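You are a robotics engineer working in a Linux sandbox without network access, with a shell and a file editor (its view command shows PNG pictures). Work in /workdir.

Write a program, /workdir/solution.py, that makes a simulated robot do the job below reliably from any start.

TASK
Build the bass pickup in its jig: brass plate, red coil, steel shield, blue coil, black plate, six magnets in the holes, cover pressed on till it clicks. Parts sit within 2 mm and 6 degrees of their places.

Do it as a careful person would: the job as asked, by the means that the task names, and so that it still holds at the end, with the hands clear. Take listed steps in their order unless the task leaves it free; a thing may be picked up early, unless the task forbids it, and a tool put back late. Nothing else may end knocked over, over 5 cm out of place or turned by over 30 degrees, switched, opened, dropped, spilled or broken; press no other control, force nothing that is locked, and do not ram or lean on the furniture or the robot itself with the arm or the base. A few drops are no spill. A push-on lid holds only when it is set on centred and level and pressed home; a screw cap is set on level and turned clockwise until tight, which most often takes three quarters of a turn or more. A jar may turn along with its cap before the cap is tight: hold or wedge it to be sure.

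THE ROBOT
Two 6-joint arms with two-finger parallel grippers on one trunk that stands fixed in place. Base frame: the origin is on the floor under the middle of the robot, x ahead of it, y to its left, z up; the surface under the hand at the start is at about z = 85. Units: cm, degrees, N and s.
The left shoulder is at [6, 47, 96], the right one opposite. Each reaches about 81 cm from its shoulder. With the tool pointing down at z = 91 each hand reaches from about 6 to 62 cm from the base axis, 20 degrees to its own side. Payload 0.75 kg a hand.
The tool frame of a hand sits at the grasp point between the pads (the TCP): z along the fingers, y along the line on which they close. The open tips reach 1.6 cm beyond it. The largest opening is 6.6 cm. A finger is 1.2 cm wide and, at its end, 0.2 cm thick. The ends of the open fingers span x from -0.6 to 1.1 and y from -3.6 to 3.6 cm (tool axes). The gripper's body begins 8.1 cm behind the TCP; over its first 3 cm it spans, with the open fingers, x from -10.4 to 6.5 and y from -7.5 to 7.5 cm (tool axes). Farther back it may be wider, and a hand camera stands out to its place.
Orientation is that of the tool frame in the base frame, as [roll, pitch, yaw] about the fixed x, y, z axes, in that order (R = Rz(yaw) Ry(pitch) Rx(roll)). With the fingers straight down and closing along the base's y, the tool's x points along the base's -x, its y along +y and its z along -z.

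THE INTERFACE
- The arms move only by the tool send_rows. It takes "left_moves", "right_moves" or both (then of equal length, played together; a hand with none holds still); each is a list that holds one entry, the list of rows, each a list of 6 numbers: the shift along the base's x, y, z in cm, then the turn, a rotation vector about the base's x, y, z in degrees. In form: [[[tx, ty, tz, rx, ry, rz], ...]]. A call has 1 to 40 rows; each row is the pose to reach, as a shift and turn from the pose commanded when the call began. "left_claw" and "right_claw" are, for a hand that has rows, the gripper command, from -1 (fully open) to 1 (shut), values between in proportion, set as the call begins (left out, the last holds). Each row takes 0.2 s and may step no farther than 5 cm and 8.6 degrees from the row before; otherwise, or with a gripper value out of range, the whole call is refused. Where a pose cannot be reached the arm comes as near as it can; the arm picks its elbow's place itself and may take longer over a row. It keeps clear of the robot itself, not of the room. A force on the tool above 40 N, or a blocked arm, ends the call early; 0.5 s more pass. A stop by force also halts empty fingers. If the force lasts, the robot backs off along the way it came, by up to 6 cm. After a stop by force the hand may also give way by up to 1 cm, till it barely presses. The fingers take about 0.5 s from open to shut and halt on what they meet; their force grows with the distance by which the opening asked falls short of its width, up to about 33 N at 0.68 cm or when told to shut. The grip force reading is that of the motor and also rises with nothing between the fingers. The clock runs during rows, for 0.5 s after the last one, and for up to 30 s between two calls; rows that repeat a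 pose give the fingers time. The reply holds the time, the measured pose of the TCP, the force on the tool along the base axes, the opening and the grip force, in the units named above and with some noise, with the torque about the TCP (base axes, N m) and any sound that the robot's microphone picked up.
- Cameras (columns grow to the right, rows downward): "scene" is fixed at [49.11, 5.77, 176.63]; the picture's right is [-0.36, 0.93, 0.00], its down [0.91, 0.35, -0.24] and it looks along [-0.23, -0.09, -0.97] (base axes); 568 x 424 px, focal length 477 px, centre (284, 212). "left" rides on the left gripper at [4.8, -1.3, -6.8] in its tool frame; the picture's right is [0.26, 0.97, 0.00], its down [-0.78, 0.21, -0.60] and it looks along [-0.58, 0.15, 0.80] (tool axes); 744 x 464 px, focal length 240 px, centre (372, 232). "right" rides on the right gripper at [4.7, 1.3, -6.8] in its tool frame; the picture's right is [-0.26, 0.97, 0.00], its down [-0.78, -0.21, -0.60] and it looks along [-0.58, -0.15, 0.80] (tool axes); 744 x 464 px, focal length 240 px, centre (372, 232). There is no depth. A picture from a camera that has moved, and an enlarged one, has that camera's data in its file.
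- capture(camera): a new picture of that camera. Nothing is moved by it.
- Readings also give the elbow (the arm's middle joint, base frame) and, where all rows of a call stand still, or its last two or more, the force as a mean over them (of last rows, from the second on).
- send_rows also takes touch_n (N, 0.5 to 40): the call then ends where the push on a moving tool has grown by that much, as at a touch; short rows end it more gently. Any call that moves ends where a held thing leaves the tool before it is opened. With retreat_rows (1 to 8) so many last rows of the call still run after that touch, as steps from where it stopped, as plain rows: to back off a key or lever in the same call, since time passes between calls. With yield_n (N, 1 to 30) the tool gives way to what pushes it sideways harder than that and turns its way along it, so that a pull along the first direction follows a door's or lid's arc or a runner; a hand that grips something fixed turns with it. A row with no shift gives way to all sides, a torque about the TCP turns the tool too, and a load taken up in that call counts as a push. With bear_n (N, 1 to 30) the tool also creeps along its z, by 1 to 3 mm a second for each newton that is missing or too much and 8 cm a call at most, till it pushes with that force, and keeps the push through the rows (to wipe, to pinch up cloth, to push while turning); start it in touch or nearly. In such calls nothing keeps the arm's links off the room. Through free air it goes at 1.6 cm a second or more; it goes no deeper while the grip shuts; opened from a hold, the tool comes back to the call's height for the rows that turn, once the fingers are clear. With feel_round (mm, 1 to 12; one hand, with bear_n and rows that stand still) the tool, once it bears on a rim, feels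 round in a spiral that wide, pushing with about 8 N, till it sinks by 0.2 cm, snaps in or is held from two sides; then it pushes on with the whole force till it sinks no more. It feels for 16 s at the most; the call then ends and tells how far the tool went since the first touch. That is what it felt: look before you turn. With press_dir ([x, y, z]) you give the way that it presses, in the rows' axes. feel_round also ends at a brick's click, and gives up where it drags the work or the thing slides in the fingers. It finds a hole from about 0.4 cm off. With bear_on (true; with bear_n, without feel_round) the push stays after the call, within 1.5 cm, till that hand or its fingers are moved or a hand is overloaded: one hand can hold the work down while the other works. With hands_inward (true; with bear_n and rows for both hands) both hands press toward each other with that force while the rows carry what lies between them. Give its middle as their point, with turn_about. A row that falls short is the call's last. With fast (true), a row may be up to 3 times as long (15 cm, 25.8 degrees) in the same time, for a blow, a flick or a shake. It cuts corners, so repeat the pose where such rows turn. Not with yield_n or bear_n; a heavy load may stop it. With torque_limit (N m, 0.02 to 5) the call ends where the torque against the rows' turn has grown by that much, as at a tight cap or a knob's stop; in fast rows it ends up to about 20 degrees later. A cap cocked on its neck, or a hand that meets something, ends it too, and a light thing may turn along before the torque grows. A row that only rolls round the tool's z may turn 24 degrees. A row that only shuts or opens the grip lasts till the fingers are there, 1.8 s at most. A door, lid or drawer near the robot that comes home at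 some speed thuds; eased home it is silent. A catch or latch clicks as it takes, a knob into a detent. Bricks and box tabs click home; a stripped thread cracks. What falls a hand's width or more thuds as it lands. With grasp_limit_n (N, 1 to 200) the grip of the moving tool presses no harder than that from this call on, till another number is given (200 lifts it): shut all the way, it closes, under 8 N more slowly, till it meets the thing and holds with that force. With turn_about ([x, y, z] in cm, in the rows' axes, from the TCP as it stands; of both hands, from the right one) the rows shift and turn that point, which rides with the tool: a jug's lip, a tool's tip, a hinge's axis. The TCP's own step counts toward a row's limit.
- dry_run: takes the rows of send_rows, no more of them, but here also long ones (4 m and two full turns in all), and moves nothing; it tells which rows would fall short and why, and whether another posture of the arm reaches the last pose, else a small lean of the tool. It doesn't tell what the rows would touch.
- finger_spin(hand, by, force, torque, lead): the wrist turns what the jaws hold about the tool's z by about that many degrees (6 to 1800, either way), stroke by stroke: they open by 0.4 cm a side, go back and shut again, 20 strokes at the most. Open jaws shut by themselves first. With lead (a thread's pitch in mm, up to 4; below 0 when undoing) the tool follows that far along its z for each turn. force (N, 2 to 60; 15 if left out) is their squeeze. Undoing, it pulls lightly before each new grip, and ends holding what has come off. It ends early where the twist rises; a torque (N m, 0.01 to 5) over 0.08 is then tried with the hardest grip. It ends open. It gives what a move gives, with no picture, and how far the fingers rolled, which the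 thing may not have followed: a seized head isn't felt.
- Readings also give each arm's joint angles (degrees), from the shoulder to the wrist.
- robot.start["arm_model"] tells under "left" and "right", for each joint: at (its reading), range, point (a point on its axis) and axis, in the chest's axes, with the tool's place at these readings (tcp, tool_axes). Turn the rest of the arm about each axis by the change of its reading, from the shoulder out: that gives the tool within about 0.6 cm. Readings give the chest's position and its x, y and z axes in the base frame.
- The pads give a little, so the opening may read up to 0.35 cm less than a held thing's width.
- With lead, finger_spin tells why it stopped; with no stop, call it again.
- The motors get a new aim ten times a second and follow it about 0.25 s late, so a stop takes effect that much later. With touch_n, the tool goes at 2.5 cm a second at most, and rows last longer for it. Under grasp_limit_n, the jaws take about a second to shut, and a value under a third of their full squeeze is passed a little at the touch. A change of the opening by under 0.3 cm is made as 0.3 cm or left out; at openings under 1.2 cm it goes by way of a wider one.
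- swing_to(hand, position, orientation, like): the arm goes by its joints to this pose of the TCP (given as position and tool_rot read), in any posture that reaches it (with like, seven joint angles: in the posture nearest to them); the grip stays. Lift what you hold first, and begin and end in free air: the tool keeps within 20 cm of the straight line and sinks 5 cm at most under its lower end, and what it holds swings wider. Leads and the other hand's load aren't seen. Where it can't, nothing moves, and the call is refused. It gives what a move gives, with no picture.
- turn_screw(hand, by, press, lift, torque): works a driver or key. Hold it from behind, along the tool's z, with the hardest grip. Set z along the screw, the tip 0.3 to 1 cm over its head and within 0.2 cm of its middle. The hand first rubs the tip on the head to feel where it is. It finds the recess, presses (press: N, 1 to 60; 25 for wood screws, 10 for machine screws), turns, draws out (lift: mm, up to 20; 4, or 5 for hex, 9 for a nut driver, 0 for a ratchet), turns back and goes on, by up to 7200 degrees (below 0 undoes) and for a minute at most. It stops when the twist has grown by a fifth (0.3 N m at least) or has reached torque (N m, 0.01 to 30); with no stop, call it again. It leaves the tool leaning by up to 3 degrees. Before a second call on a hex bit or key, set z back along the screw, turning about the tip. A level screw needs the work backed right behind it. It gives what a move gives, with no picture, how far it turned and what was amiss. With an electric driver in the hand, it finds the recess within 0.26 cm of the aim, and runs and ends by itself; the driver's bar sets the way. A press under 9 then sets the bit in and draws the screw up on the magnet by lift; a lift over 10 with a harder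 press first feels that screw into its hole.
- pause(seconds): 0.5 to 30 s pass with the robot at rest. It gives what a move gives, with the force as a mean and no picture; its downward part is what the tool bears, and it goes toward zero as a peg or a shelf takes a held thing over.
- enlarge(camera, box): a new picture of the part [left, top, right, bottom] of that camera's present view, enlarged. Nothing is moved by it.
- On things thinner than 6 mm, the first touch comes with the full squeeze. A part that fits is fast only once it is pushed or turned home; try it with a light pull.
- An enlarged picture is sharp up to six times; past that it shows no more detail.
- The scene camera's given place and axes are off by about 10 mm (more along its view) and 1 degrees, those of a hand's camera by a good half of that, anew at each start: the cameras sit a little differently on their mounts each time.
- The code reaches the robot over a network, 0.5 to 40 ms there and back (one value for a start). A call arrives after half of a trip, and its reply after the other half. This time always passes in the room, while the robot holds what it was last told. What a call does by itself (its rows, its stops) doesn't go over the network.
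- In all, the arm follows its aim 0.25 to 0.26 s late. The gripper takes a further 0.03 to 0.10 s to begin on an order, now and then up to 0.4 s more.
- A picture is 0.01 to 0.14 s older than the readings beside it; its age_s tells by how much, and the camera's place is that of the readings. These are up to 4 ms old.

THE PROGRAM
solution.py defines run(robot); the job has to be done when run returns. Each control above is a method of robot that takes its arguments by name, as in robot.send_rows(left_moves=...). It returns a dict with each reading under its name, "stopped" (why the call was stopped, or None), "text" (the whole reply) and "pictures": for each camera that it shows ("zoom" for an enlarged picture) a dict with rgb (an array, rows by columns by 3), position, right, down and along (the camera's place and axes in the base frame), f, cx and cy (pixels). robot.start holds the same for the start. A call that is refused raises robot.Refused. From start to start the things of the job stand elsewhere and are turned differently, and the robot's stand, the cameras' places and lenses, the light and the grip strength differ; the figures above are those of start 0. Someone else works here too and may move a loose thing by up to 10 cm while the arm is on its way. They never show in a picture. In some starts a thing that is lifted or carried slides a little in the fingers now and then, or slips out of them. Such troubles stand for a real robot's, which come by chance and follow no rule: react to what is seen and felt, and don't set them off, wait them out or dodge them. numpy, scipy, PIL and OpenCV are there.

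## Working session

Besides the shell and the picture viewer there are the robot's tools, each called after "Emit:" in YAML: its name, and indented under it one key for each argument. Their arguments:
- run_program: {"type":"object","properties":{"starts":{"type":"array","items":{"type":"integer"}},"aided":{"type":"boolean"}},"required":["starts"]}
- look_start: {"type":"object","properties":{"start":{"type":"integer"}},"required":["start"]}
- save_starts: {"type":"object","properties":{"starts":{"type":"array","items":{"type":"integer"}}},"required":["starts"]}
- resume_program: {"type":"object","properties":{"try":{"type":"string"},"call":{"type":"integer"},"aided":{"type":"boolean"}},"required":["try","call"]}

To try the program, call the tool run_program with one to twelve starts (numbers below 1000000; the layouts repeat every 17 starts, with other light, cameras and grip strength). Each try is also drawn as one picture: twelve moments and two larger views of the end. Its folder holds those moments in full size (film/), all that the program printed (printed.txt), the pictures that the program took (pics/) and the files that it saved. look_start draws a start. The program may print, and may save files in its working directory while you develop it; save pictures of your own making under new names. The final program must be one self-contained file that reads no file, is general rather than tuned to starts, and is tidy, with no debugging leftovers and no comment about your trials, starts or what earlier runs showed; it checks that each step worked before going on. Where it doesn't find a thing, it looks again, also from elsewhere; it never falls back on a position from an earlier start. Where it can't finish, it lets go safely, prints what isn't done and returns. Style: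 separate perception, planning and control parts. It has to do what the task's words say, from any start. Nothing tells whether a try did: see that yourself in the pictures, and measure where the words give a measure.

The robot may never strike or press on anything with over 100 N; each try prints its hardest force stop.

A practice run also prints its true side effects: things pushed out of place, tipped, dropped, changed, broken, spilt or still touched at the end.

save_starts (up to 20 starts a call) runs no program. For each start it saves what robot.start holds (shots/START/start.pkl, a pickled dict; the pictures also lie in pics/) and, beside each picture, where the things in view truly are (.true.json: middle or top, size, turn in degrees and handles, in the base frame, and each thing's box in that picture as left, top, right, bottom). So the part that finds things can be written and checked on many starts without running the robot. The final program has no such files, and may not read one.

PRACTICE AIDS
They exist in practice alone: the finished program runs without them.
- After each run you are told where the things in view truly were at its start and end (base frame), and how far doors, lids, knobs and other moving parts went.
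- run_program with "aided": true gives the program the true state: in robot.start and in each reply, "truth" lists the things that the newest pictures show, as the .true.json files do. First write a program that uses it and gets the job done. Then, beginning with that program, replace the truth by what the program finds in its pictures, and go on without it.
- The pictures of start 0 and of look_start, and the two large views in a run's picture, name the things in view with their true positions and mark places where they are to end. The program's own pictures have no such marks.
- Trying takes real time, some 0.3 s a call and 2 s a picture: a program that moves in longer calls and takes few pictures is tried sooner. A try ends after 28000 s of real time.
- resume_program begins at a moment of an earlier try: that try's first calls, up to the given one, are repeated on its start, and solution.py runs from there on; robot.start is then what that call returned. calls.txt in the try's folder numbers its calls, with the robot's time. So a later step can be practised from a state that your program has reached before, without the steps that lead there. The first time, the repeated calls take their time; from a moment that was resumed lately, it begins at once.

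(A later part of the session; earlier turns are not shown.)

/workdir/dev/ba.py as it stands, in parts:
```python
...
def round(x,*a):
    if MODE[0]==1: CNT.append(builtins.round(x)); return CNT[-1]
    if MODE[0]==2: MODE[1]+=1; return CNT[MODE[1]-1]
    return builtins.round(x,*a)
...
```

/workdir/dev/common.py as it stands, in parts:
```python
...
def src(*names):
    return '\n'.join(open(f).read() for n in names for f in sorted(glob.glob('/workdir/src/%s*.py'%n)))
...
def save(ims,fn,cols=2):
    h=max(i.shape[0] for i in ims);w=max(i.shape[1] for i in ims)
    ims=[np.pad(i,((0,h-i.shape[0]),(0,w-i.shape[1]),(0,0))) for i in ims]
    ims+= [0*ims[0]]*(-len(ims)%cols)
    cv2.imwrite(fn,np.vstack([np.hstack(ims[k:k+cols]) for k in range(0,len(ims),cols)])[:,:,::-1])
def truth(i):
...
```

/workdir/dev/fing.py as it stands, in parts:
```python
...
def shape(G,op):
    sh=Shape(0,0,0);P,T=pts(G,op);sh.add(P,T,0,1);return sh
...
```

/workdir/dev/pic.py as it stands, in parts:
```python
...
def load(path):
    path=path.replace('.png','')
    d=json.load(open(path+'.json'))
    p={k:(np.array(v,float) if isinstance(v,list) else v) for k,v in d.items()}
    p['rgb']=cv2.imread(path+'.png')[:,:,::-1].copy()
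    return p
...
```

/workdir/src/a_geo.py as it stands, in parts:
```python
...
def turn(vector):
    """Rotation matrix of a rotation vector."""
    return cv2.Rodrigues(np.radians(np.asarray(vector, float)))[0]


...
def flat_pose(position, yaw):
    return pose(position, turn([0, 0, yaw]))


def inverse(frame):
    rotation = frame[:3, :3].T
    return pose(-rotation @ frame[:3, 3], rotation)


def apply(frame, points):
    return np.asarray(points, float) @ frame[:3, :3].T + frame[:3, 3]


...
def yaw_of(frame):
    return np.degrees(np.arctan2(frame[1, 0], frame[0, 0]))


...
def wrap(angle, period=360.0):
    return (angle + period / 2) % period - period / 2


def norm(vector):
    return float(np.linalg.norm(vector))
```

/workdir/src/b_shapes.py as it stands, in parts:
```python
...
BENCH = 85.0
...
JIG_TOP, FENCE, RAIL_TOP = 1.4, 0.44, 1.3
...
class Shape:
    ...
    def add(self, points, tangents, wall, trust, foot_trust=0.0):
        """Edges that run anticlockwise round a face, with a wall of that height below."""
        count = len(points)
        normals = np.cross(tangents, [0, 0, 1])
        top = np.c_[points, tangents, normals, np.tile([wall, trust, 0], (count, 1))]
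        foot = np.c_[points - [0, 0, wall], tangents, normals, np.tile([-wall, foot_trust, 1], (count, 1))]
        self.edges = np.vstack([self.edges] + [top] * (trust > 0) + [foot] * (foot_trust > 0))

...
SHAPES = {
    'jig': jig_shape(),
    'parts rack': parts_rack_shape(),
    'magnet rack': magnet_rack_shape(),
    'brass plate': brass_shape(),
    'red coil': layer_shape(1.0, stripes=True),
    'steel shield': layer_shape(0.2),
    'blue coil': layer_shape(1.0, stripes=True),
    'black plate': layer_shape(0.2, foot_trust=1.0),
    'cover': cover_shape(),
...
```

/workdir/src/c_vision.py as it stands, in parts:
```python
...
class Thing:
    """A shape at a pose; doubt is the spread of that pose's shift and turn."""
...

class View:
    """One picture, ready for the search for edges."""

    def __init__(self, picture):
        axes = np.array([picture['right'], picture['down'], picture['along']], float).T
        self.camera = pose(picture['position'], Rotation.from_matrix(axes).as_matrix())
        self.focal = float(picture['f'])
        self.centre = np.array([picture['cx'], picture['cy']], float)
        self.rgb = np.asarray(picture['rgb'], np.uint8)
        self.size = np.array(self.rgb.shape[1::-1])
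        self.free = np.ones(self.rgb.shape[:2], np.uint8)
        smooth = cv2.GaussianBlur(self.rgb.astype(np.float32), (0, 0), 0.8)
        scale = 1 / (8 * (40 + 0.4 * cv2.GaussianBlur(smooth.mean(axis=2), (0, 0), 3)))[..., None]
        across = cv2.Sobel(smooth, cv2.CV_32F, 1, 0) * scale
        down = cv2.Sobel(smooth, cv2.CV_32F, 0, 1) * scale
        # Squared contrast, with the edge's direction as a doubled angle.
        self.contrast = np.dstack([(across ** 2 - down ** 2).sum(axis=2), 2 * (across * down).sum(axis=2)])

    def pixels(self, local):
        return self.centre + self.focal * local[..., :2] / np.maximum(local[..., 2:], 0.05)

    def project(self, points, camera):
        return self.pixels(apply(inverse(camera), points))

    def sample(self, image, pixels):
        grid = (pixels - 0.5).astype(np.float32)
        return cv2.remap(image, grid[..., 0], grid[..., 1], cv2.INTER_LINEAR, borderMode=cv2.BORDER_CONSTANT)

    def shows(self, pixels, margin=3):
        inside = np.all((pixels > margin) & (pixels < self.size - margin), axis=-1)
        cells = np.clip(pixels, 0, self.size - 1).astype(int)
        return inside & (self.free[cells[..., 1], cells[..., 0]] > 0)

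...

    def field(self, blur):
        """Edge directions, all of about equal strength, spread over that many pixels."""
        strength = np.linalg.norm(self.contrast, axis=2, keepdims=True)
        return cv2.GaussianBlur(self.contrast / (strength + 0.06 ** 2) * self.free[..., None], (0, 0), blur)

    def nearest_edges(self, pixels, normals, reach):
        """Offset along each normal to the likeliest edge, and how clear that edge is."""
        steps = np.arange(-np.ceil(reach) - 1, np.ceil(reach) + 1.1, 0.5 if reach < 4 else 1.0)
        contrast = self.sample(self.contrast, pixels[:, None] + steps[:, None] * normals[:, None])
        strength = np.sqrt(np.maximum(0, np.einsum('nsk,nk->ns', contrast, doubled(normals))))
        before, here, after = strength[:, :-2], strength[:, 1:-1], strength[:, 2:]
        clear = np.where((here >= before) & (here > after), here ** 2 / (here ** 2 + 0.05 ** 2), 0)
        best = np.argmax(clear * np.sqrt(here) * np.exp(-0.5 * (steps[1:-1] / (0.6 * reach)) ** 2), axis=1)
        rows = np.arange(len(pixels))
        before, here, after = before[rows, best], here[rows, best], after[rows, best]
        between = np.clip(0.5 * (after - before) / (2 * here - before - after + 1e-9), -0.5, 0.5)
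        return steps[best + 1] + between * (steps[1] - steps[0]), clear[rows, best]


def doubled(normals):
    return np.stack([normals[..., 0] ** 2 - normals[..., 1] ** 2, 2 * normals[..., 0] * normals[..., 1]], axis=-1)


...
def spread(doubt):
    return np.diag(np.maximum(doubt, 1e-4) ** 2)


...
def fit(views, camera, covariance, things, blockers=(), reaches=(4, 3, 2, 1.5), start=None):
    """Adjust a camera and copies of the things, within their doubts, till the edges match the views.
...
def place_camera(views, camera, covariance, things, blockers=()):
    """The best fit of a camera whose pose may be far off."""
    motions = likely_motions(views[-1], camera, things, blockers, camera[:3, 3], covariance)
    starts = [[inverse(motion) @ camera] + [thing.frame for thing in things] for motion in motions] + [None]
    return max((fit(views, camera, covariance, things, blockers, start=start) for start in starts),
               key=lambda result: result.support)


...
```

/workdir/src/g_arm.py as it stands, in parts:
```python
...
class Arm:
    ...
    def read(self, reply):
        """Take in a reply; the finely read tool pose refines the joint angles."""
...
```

View /workdir/dev/a.png

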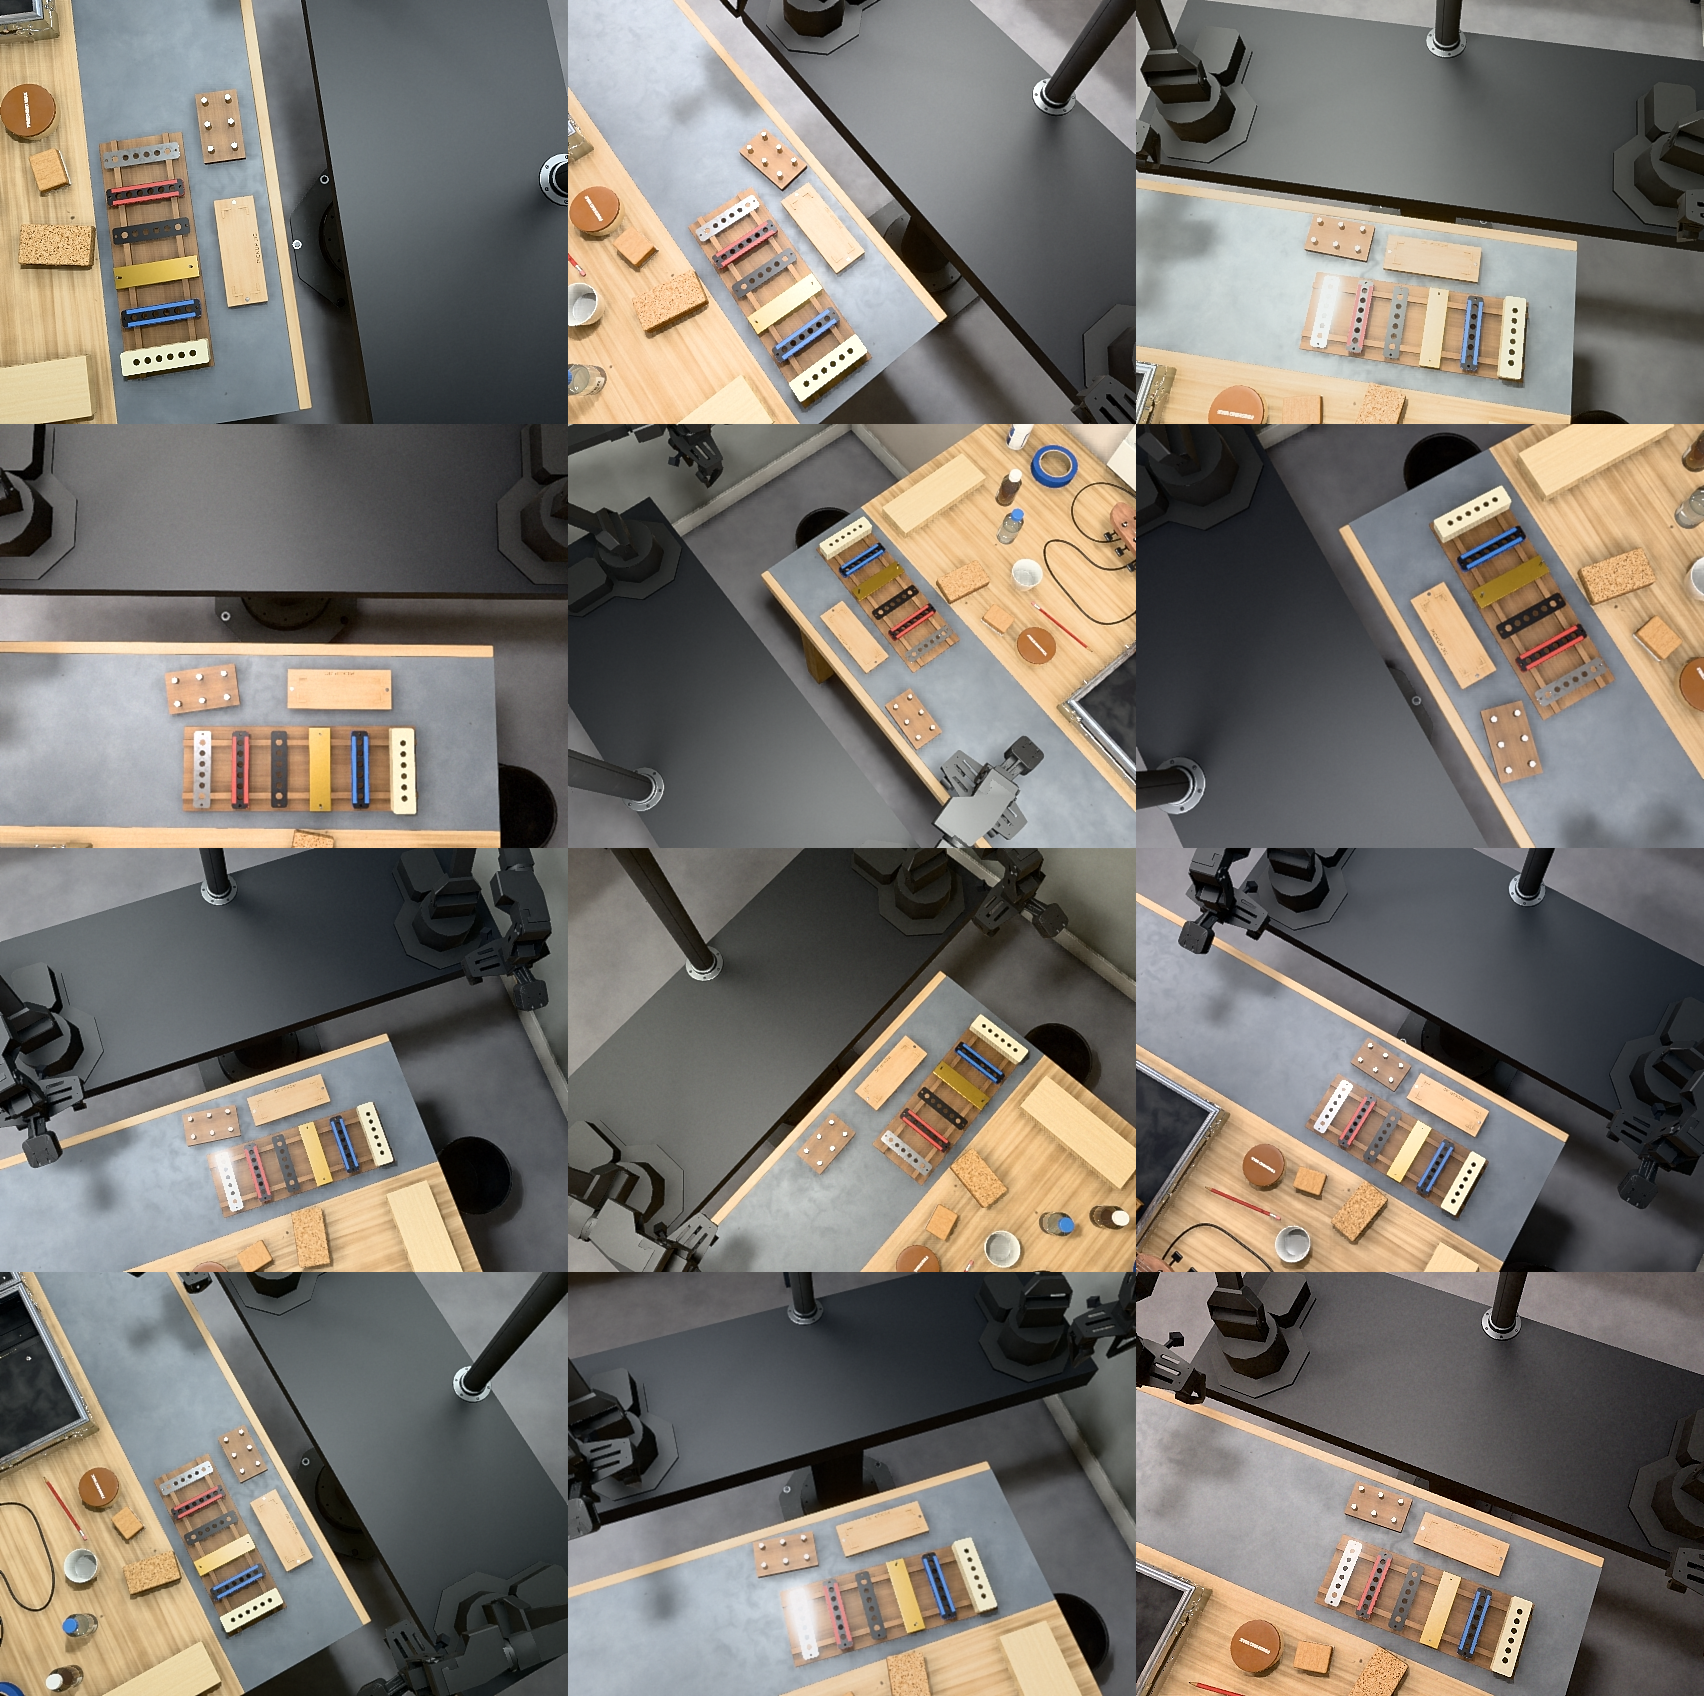

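View /workdir/dev/b.png

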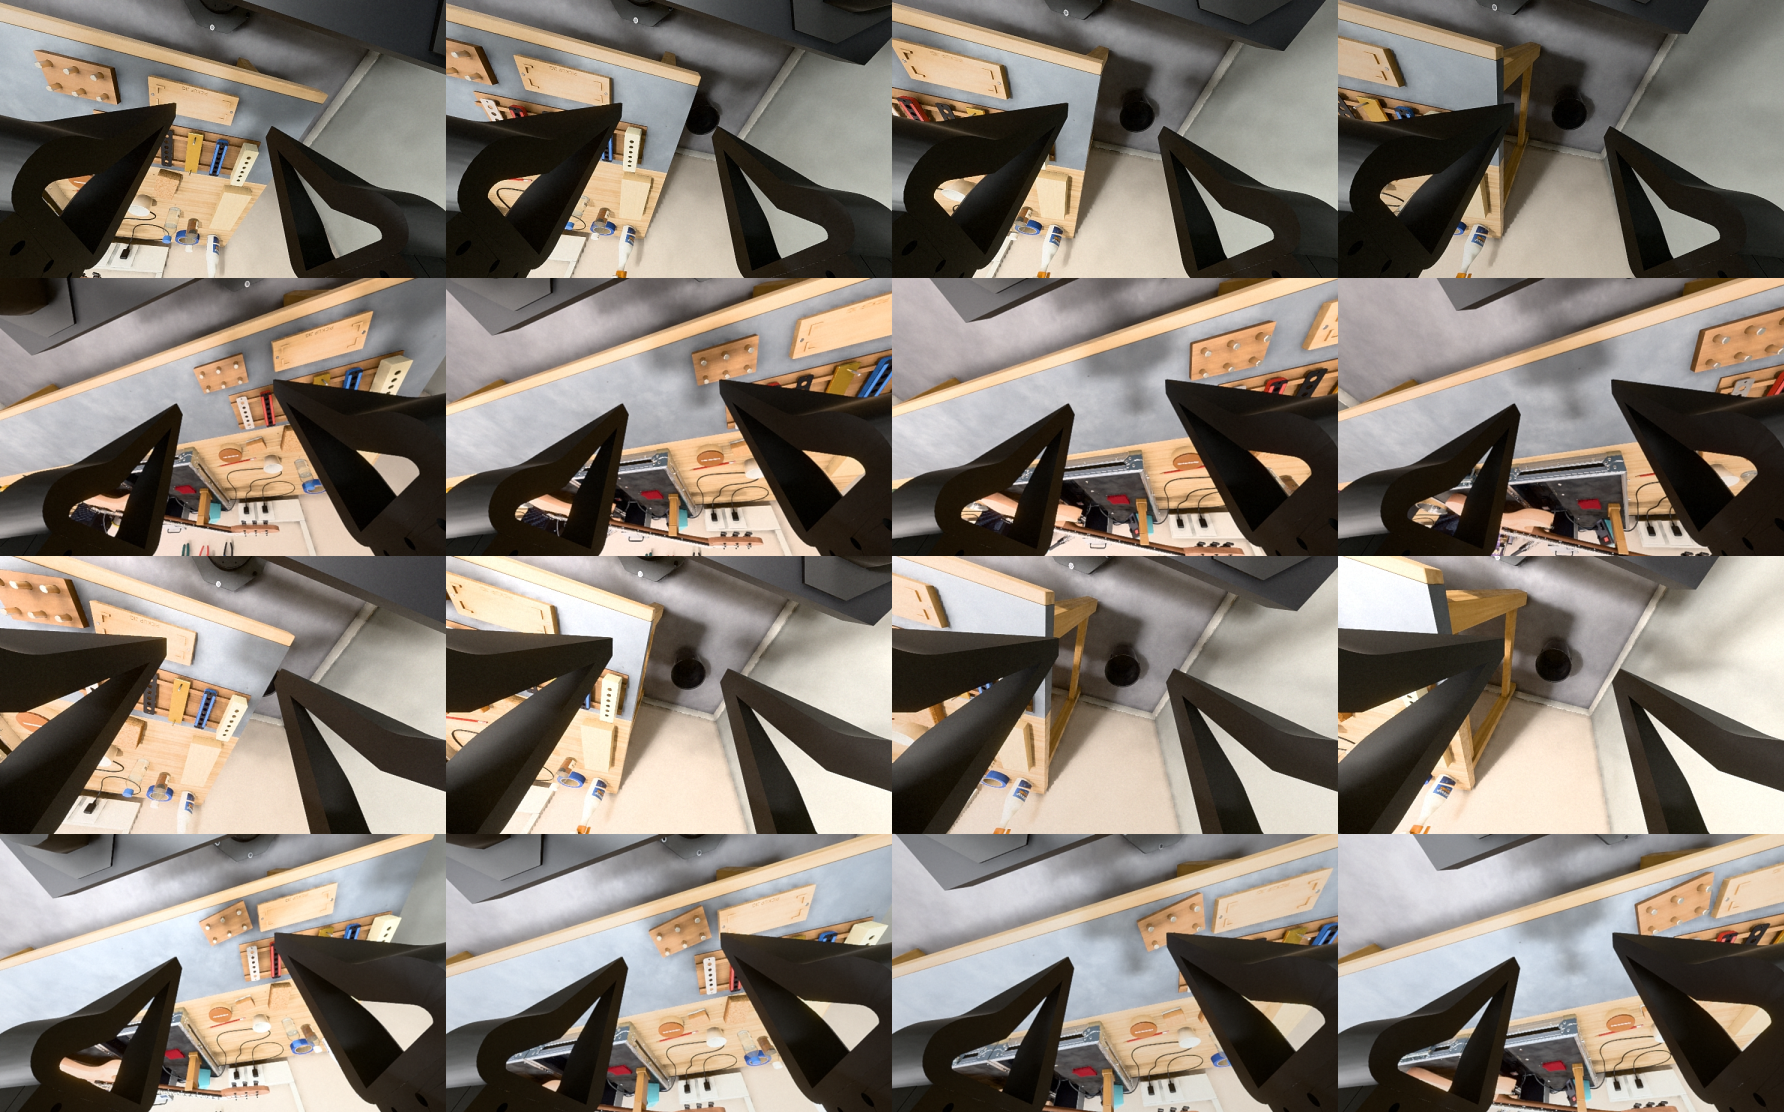

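```bash
cd /workdir && python3 - <<'E'
import re
s=open('src/c_vision.py').read()
old=s[s.index("        smooth = cv2.GaussianBlur(self.rgb"):s.index("    def pixels(self, local)")]
s=s.replace(old,"        self.contrast = edge_contrast(self.rgb)\n        self.fields = {}\n\n")
old=s[s.index("    def field(self, blur):"):s.index("    def nearest_edges")]
s=s.replace(old,'''    def field(self, blur):
        if blur not in self.fields:
            self.fields[blur] = edge_field(self.contrast * self.free[..., None], blur)
        return self.fields[blur]

''')
s=s.replace('''class View:''','''def edge_contrast(rgb):
    """Squared contrast at each pixel, with the edge's direction as a doubled angle."""
    smooth = cv2.GaussianBlur(rgb.astype(np.float32), (0, 0), 0.8)
    scale = 1 / (8 * (40 + 0.4 * cv2.GaussianBlur(smooth.mean(axis=2), (0, 0), 3)))[..., None]
    across = cv2.Sobel(smooth, cv2.CV_32F, 1, 0) * scale
    down = cv2.Sobel(smooth, cv2.CV_32F, 0, 1) * scale
    return np.dstack([(across ** 2 - down ** 2).sum(axis=2), 2 * (across * down).sum(axis=2)])


def edge_field(contrast, blur):
    """Edge directions, all of about equal strength, spread over that many pixels."""
    strength = np.linalg.norm(contrast, axis=2, keepdims=True)
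    return cv2.GaussianBlur(contrast / (strength + 0.06 ** 2), (0, 0), blur)


class View:''')
open('src/c_vision.py','w').write(s)
E
cat > src/d_scene.py <<'E'


# ======================================================================================
# Perception, part 2: finding the things anywhere on the bench, in the scene picture.
# ======================================================================================

PLAN_CORNER, PLAN_SIZE, PLAN_SCALE = np.array([12.0, -55.0]), np.array([62, 105]), 5


def plan_of(view, height):
    """The level plane at that height as if seen from straight above; columns are x and rows y."""
    cells = np.mgrid[:PLAN_SIZE[0] * PLAN_SCALE, :PLAN_SIZE[1] * PLAN_SCALE].T
    points = np.dstack([PLAN_CORNER + cells / PLAN_SCALE, np.full(cells.shape[:2], height)])
    pixels = view.project(points, view.camera)
    return view.sample(view.rgb, pixels), view.shows(pixels)


def candidates(view, edges, foot, count):
    """The level poses at which these edges match best, each with its score, the best first."""
    edges = edges[edges[:, 11] == 0]
    plan, shown = plan_of(view, foot + np.median(edges[:, 2]))
    field = edge_field(edge_contrast(plan) * shown[..., None], 0.8)
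    half = int(np.abs(np.hypot(edges[:, 0], edges[:, 1])).max() * PLAN_SCALE) + 2
    field = np.pad(field, ((half, half), (half, half), (0, 0)))
    yaws, scores = np.arange(0, 180, max(1, 130 // half)), []
    for yaw in yaws:
        rotation = turn([0, 0, yaw])[:2, :2]
        cells = np.round(edges[:, :2] @ rotation.T * PLAN_SCALE).astype(int) + half
        template = np.zeros((2 * half + 1, 2 * half + 1, 2), np.float32)
        np.add.at(template, (cells[:, 1], cells[:, 0]), doubled(edges[:, 6:8] @ rotation.T) * edges[:, 10:11])
        scores.append(cv2.matchTemplate(field, template, cv2.TM_CCORR) / edges[:, 10].sum())
    best, turned, found = np.max(scores, axis=0), np.argmax(scores, axis=0), []
    for _ in range(count):
        _, score, _, (column, row) = cv2.minMaxLoc(best)
        place = PLAN_CORNER + np.array([column, row]) / PLAN_SCALE
        found.append((score, flat_pose([*place, foot], yaws[turned[row, column]])))
        cv2.circle(best, (column, row), 2 * PLAN_SCALE, -1, -1)
    return found


def colour_of(view, camera, thing):
    """The colour of a part's top beside its row of holes."""
    height = 0.3 if thing.name == 'brass plate' else thing.shape.size[2]
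    points = [[x, y, height] for x in np.linspace(-4.5, 4.5, 15) for y in (-0.97, 0.97)]
    return np.median(view.sample(view.rgb, view.project(apply(thing.frame, points), camera)[None])[0], axis=0)
E
cat > dev/t4.py <<'E'
exec(open('dev/common.py').read());exec(src('a','b','c','d'))
np.set_printoptions(precision=2,suppress=True,linewidth=200)
for i in range(17,29):
    o=pickle.load(open(f'runs/011_start{i}/out.pkl','rb'));v=View(o['scene']);W=truth(i%17);t0=time.time()
    print('start',i)
    for n,foot in(('jig',85),('parts rack',85),('magnet rack',85),('brass plate',86.3),('cover',86.3),('steel shield',86.3),('red coil',86.3)):
        s=''
        for sc,f in candidates(v,SHAPES[n].edges,foot,6 if n=='steel shield' else 3):
            near=min(W,key=lambda t:norm(t.frame[:2,3]-f[:2,3]));ok=norm(near.frame[:2,3]-f[:2,3])<3
            t=fit([v],v.camera,spread(np.zeros(6)),[Thing(n,f,(.5,.5,0,0,0,3))],reaches=(3,2,1.5)).things[0]
            s+=' | %.2f/%.2f %s'%(sc,t.support,near.name[:6] if ok else '-')
            if n in('steel shield',) and sc>.2: s+=str(colour_of(v,v.camera,t).astype(int))
        print('  ',n[:6],s)
    if i>21:break
print(time.time()-t0)
E
python dev/t4.py
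```

```text
start 17
   jig  | 0.76/0.88 - | 0.49/0.63 parts  | 0.48/0.37 blue c
   parts   | 0.50/0.34 - | 0.48/0.37 - | 0.47/0.38 -
   magnet  | 0.83/0.94 magnet | 0.69/0.70 brass  | 0.67/0.75 cover
   brass   | 0.85/0.63 cover | 0.81/0.97 brass  | 0.79/0.76 blue c
   cover  | 0.81/1.00 cover | 0.51/0.64 blue c | 0.51/0.69 -
   steel   | 0.66/0.87 black [59 63 65] | 0.65/0.77 blue c[ 85 145 223] | 0.64/0.94 steel [153 157 156] | 0.57/0.75 red co[231 115 108] | 0.52/0.36 cover[233 234 203] | 0.42/0.45 -[80 83 85]
   red co  | 0.76/0.88 blue c | 0.71/0.90 red co | 0.58/0.65 black 
start 18
   jig  | 0.61/0.69 - | 0.53/0.59 - | 0.53/0.52 -
   parts   | 0.49/0.48 - | 0.49/0.47 magnet | 0.48/0.37 -
   magnet  | 0.72/0.65 - | 0.69/0.86 magnet | 0.69/0.76 brass 
   brass   | 0.81/0.64 cover | 0.81/0.88 parts  | 0.78/0.91 blue c
   cover  | 0.83/0.72 cover | 0.59/0.49 blue c | 0.57/0.42 steel 
   steel   | 0.67/0.80 blue c[145 187 249] | 0.64/0.88 steel [247 248 252] | 0.61/0.89 black [144 145 147] | 0.55/0.81 red co[248 159 158] | 0.45/0.69 steel [251 252 252] | 0.44/0.29 cover[255 255 234]
   red co  | 0.75/0.87 blue c | 0.66/0.78 red co | 0.56/0.60 steel 
start 19
   jig  | 0.64/0.72 - | 0.48/0.47 blue c | 0.47/0.42 blue c
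   parts   | 0.42/0.30 magnet | 0.41/0.35 - | 0.40/0.33 -
   magnet  | 0.69/0.74 magnet | 0.66/0.95 brass  | 0.64/0.42 blue c
   brass   | 0.79/0.43 cover | 0.77/0.78 - | 0.76/0.96 brass 
   cover  | 0.80/0.88 cover | 0.53/0.66 blue c | 0.50/0.60 -
   steel   | 0.63/0.90 blue c[135 175 229] | 0.56/0.86 black [173 175 169] | 0.51/0.89 red co[227 164 158] | 0.46/0.33 cover[235 232 207] | 0.41/0.54 steel [237 240 238] | 0.41/0.25 -[54 48 38]
   red co  | 0.73/0.95 blue c | 0.57/0.34 - | 0.56/0.33 -
start 20
   jig  | 0.76/0.89 - | 0.54/0.52 - | 0.50/0.28 blue c
   parts   | 0.56/0.44 - | 0.53/0.42 - | 0.53/0.44 -
   magnet  | 0.79/0.94 magnet | 0.71/0.80 brass  | 0.71/0.50 -
   brass   | 0.84/0.98 brass  | 0.83/0.55 cover | 0.81/0.83 blue c
   cover  | 0.84/0.80 cover | 0.53/0.42 cover | 0.52/0.50 steel 
   steel   | 0.70/0.97 steel [211 206 206] | 0.69/0.91 black [84 80 81] | 0.61/0.77 blue c[106 161 239] | 0.56/0.81 red co[250 130 123] | 0.50/0.32 cover[254 245 213] | 0.41/0.67 steel [229 222 224]
   red co  | 0.74/0.91 blue c | 0.70/0.91 red co | 0.59/0.67 steel 
start 21
   jig  | 0.73/0.81 - | 0.47/0.47 - | 0.47/0.48 cover
   parts   | 0.54/0.51 - | 0.53/0.46 - | 0.49/0.44 -
   magnet  | 0.83/0.91 magnet | 0.70/0.95 - | 0.68/0.64 -
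   brass   | 0.81/0.86 - | 0.76/0.60 cover | 0.76/0.70 -
   cover  | 0.77/0.99 - | 0.51/0.58 parts  | 0.49/0.48 cover
   steel   | 0.72/0.94 parts [40 31 25] | 0.53/0.71 cover[ 99 151 216] | 0.47/0.83 -[146 138 128] | 0.47/0.55 -[185 160 126] | 0.47/0.38 -[247 238 205] | 0.46/0.75 black [235 115 103]
   red co  | 0.70/0.90 - | 0.64/0.83 parts  | 0.62/0.51 -
start 22
   jig  | 0.78/0.84 - | 0.57/0.73 - | 0.52/0.71 -
   parts   | 0.55/0.45 - | 0.50/0.38 - | 0.50/0.38 -
   magnet  | 0.81/0.94 magnet | 0.71/0.92 blue c | 0.70/0.89 black 
   brass   | 0.86/0.84 cover | 0.81/0.78 blue c | 0.77/0.72 -
   cover  | 0.83/0.97 cover | 0.52/0.42 blue c | 0.50/0.64 -
   steel   | 0.72/0.98 black [34 31 31] | 0.58/0.87 steel [135 130 128] | 0.58/0.77 blue c[ 75 134 213] | 0.53/0.36 cover[247 236 204] | 0.53/0.64 red co[231  95  86] | 0.46/0.35 -[117  83  50]
   red co  | 0.72/0.89 blue c | 0.66/0.87 red co | 0.64/0.78 black 
13.568284034729004
```

```bash
cd /workdir && cat > src/d_scene.py <<'E'


# ======================================================================================
# Perception, part 2: finding a thing anywhere on the bench, by its outline and colour.
# ======================================================================================

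PLAN_CORNER, PLAN_SIZE, PLAN_SCALE = np.array([12.0, -55.0]), np.array([62, 105]), 5
# The ranges of warmth (red over blue) and rosiness (red and blue over green) of each top.
TINTS = {
    'jig': ((0.1, 0.6), (-0.2, 0.1)),
    'magnet rack': ((0.1, 0.6), (-0.15, 0.15)),
    'cover': ((0.02, 0.3), (-0.25, 0.0)),
    'blue coil': ((-1.0, -0.22), (-0.15, 0.25)),
    'red coil': ((0.18, 1.0), (0.12, 1.0)),
    'brass plate': ((0.2, 1.0), (-1.0, -0.15)),
    'black plate': ((-0.13, 0.15), (-0.07, 0.07)),
    'steel shield': ((-0.13, 0.15), (-0.07, 0.07)),
}


def plan_of(view, camera, height):
    """The edges in the level plane at that height, as if seen from straight above."""
    cells = np.mgrid[:PLAN_SIZE[0] * PLAN_SCALE, :PLAN_SIZE[1] * PLAN_SCALE].T
    pixels = view.project(np.dstack([PLAN_CORNER + cells / PLAN_SCALE, np.full(cells.shape[:2], height)]), camera)
    shown = cv2.erode(view.shows(pixels).astype(np.uint8), np.ones((3, 3), np.uint8))
    return edge_field(edge_contrast(view.sample(view.rgb, pixels)) * shown[..., None], 0.8)


def candidates(view, camera, shape, foot, count):
    """The level poses at which the shape's top edges match best, each with its score."""
    edges = shape.edges[(shape.edges[:, 11] == 0) & (shape.edges[:, 10] > 0.5)]
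    half = int(np.hypot(edges[:, 0], edges[:, 1]).max() * PLAN_SCALE) + 2
    plan = np.pad(plan_of(view, camera, foot + np.median(edges[:, 2])), ((half, half), (half, half), (0, 0)))
    yaws, scores = np.arange(0, 180, 130 // max(half, 30)), []
    for yaw in yaws:
        rotation = turn([0, 0, yaw])[:2, :2]
        cells = np.round(edges[:, :2] @ rotation.T * PLAN_SCALE).astype(int) + half
        template = np.zeros((2 * half + 1, 2 * half + 1, 2), np.float32)
        np.add.at(template, (cells[:, 1], cells[:, 0]), doubled(edges[:, 6:8] @ rotation.T))
        scores.append(cv2.matchTemplate(plan, template, cv2.TM_CCORR) / len(edges))
    best, turned, found = np.max(scores, axis=0), np.argmax(scores, axis=0), []
    for _ in range(count):
        _, score, _, (column, row) = cv2.minMaxLoc(best)
        place = PLAN_CORNER + np.array([column, row]) / PLAN_SCALE
        found.append((score, flat_pose([*place, foot], yaws[turned[row, column]])))
        cv2.circle(best, (column, row), 2 * PLAN_SCALE, -1, -1)
    return found


def colours_at(view, camera, frame, points):
    """Warmth, rosiness and brightness at those of the points that the view shows."""
    pixels = view.project(apply(frame, points), camera)
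    red, green, blue = view.sample(view.rgb, pixels[None])[0, view.shows(pixels)].astype(float).T
    brightness = np.max([red, green, blue], axis=0)
    return (red - blue) / (brightness + 40), (red - 2 * green + blue) / (brightness + 40), brightness


def top_points(shape, across):
    length, height = shape.size[0], shape.blocks[0][1][2]
    return [[x, side * across, height] for x in np.linspace(-0.4, 0.4, 16) * length for side in (-1, 1)]


def likeness(view, camera, thing):
    """How far the colours on a thing and around it are as they should be, from 0 to 1."""
    width = thing.shape.size[1]
    warmth, rosiness, _ = colours_at(view, camera, thing.frame, top_points(thing.shape, min(0.97, width / 6 + 0.52)))
    if len(warmth) < 8:
        return 0.0
    (coldest, warmest), (greenest, rosiest) = TINTS[thing.name]
    share = np.mean((coldest < warmth) & (warmth < warmest) & (greenest < rosiness) & (rosiness < rosiest))
    if thing.name in ('jig', 'magnet rack'):
        around = colours_at(view, camera, thing.frame, top_points(thing.shape, width / 2 + 0.8))[0]
        share *= np.mean(np.r_[around < np.median(warmth) - 0.12, 1])
    return share


def brightness_of(view, camera, thing):
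    return np.median(colours_at(view, camera, thing.frame, top_points(thing.shape, 0.97))[2])


def covers(thing, point, margin=0.0):
    """Whether the point lies over or under the thing."""
    return bool(np.all(np.abs(apply(inverse(thing.frame), point)[:2]) < thing.shape.size[:2] / 2 + margin))


def search(view, camera, name, feet, taken=()):
    """What looks most like the named thing, resting at one of these heights and on nothing taken."""
    best, least = None, 0.25
    for foot in feet:
        for score, frame in candidates(view, camera, SHAPES[name], foot, 14):
            if score > least and not any(covers(other, frame[:3, 3], 0.5) for other in taken):
                thing = Thing(name, frame, (0.3, 0.3, 0, 0, 0, 2))
                thing = fit([view], camera, spread(np.zeros(6)), [thing], reaches=(2, 1.5)).things[0]
                thing.merit = score * likeness(view, camera, thing)
                if thing.merit > least:
                    best, least = thing, thing.merit
    return best


def take_stock(view):
    """The jig, the magnet rack and the parts that a scene picture shows."""
    found = {}
    for name in TINTS:
        foot = BENCH if name in ('jig', 'magnet rack') else BENCH + RAIL_TOP
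        thing = search(view, view.camera, name, [foot], found.values())
        if thing:
            found[name] = thing
    if 'black plate' in found and 'steel shield' in found:
        plates = sorted((found['black plate'], found['steel shield']),
                        key=lambda thing: brightness_of(view, view.camera, thing))
        for name, plate in zip(('black plate', 'steel shield'), plates):
            found[name] = Thing(name, plate.frame)
    return found
E
cat > dev/t4.py <<'E'
exec(open('dev/common.py').read());exec(src('a','b','c','d'))
np.set_printoptions(precision=2,suppress=True,linewidth=200)
for i in range(17,29):
    o=pickle.load(open(f'runs/011_start{i}/out.pkl','rb'));v=View(o['scene']);W={t.name:t for t in truth(i%17)};t0=time.time()
    F=take_stock(v)
    ns=[n for n in F if n in W];E=np.array([F[n].frame[:2,3]-W[n].frame[:2,3] for n in ns]);m=np.median(E,0)
    print(i,len(F),m,'res %.2f'%np.abs(E-m).max(),'yaw',np.array([wrap(yaw_of(F[n].frame)-yaw_of(W[n].frame),180) for n in ns]).round(0),np.array([getattr(t,'merit',0) for t in F.values()]),'jig',F['jig'].frame[:2,3]-m,'%.0f'%yaw_of(F['jig'].frame),'%.1fs'%(time.time()-t0))
E
python dev/t4.py
```

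```text
17 8 [0.87 0.33] res 0.21 yaw [-0. -1. -1. -1. -1. -1. -1.] [0.84 0.83 0.81 0.76 0.71 0.81 0.   0.  ] jig [34.67  4.08] 90 11.3s
18 7 [ 1.21 -1.97] res 0.88 yaw [1. 1. 1. 2. 1. 1.] [0.68 0.63 0.83 0.75 0.66 0.   0.  ] jig [34.17 -6.49] 91 9.8s
19 6 [-0.7  -0.41] res 31.11 yaw [-85.   2.   1.   1.   1.] [0.71 0.37 0.47 0.73 0.   0.  ] jig [29.04  3.66] 91 10.3s
20 8 [0.86 0.8 ] res 0.17 yaw [-1. -1. -1. -1. -1. -1. -1.] [0.85 0.79 0.84 0.74 0.7  0.68 0.   0.  ] jig [34.62  9.06] 90 14.5s
21 7 [-0.8   3.32] res 39.78 yaw [  1.  -0.   1.   1.   1. -86.] [0.82 0.83 0.77 0.7  0.6  0.   0.  ] jig [34.68 -0.95] 91 14.5s
22 8 [ 1.07 -0.24] res 0.30 yaw [1. 1. 1. 1. 1. 1. 1.] [0.86 0.76 0.83 0.72 0.66 0.71 0.   0.  ] jig [29.66 -1.15] 91 10.2s
23 8 [ 2.08 -0.97] res 0.40 yaw [1. 1. 1. 1. 1. 1. 1.] [0.84 0.77 0.82 0.75 0.65 0.35 0.   0.  ] jig [34.54 -1.24] 91 10.5s
24 8 [2.   0.42] res 36.33 yaw [-1.  0. -1.  0.  0. 87. -0.] [0.86 0.77 0.81 0.7  0.62 0.73 0.   0.  ] jig [29.59  9.06] 90 9.6s
25 7 [0.6  0.23] res 0.20 yaw [ 1. -0.  0.  0.  0. -0.] [0.85 0.78 0.85 0.77 0.7  0.   0.  ] jig [34.38  8.98] 90 9.5s
26 7 [0.37 0.67] res 0.17 yaw [0. 1. 1. 1. 1. 1.] [0.86 0.77 0.86 0.77 0.71 0.   0.  ] jig [34.47  8.94] 90 9.3s
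27 8 [1.15 0.98] res 31.36 yaw [  0.   0.  -0.  -0.   0. -88.  -0.] [0.85 0.56 0.82 0.73 0.62 0.47 0.   0.  ] jig [39.84 -0.99] 90 9.6s
28 7 [0.94 3.02] res 0.52 yaw [1. 1. 1. 1. 1. 1.] [0.81 0.74 0.82 0.76 0.68 0.   0.  ] jig [29.17  9.04] 91 9.7s
```

```bash
cd /workdir && cat > dev/t5.py <<'E'
exec(open('dev/common.py').read());exec(src('a','b','c','d'))
np.set_printoptions(precision=2,suppress=True,linewidth=200)
ims=[]
for i in range(17,29):
    o=pickle.load(open(f'runs/011_start{i}/out.pkl','rb'));v=View(o['scene']);W=[t for t in truth(i%17) if t.name!='magnet']
    r=place_camera([v],v.camera,spread([1.5,1.5,1.5,.5,.5,1]),W);s=''
    for t in sorted(r.things,key=lambda t:t.name):
        if t.name=='parts rack':continue
        c=np.median(colours_at(v,r.camera,t.frame,top_points(t.shape,.97)),axis=1)
        s+=' %s %.2f %.2f %3d |'%(t.name[:3],*c)
    print(i,'%.2f'%r.support,s)
    c=v.project(np.array([42,2,86.]),r.camera).astype(int);im=np.pad(v.rgb,((200,200),(200,200),(0,0)))[c[1]+70:c[1]+330,c[0]+70:c[0]+330]
    if i in(18,19,21,23,27,28):ims.append(cv2.resize(im,None,fx=2,fy=2,interpolation=cv2.INTER_CUBIC))
save(ims,'dev/a.png',3)
E
time python dev/t5.py
```

```text
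17 0.89  bla -0.06 -0.02  65 | blu -0.52 0.07 224 | bra 0.52 -0.27 214 | cov 0.11 -0.12 235 | mag 0.27 -0.01 188 | red 0.45 0.40 231 | ste -0.02 -0.03 154 |
18 0.92  bla -0.01 0.02 147 | blu -0.36 0.07 249 | bra 0.13 -0.08 255 | cov 0.07 -0.07 255 | mag 0.30 0.03 240 | red 0.32 0.30 248 | ste -0.00 0.01 249 |
19 0.81  bla 0.02 -0.04 176 | blu -0.35 0.05 228 | bra 0.16 -0.06 237 | cov 0.10 -0.08 235 | mag 0.26 0.00 222 | red 0.26 0.21 227 | ste -0.00 -0.02 240 |
20 0.88  bla 0.04 0.04  83 | blu -0.47 0.08 239 | bra 0.53 -0.18 248 | cov 0.14 -0.08 254 | mag 0.30 0.05 228 | red 0.44 0.39 250 | ste 0.02 0.02 208 |
21 0.87  bla 0.21 0.04  41 | blu -0.46 0.05 216 | bra 0.64 -0.27 148 | cov 0.15 -0.08 246 | mag 0.34 0.02 212 | red 0.48 0.39 235 | ste 0.10 -0.01 145 |
22 0.92  bla 0.04 0.05  34 | blu -0.54 0.08 212 | bra 0.62 -0.26 149 | cov 0.15 -0.08 247 | mag 0.31 0.04 176 | red 0.53 0.47 231 | ste 0.04 0.01 135 |
23 0.87  bla -0.03 0.01 106 | blu -0.43 0.08 217 | bra 0.38 -0.15 240 | cov 0.13 -0.08 240 | mag 0.24 0.02 208 | red 0.34 0.32 230 | ste 0.01 -0.00 242 |
24 0.91  bla 0.16 -0.01  47 | blu -0.46 0.05 199 | bra 0.63 -0.27 167 | cov 0.20 -0.10 252 | mag 0.31 0.01 198 | red 0.49 0.40 237 | ste 0.05 -0.02 186 |
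25 0.92  bla -0.01 0.03 118 | blu -0.39 0.10 216 | bra 0.23 -0.10 255 | cov 0.14 -0.08 254 | mag 0.25 0.05 188 | red 0.37 0.36 238 | ste 0.01 0.02 252 |
26 0.91  bla -0.01 -0.03  97 | blu -0.40 0.07 219 | bra 0.26 -0.10 244 | cov 0.11 -0.10 239 | mag 0.26 -0.00 185 | red 0.38 0.34 225 | ste -0.03 -0.02 208 |
27 0.80  bla -0.02 0.00 108 | blu -0.45 0.08 221 | bra 0.42 -0.16 232 | cov 0.12 -0.07 236 | mag 0.26 0.02 210 | red 0.31 0.29 227 | ste 0.00 0.01 240 |
28 0.91  bla 0.05 0.02 116 | blu -0.40 0.08 202 | bra 0.30 -0.06 243 | cov 0.20 -0.05 235 | mag 0.30 0.05 201 | red 0.40 0.35 233 | ste 0.04 0.01 246 |
real	0m3.866s
user	0m6.773s
sys	0m0.183s
```

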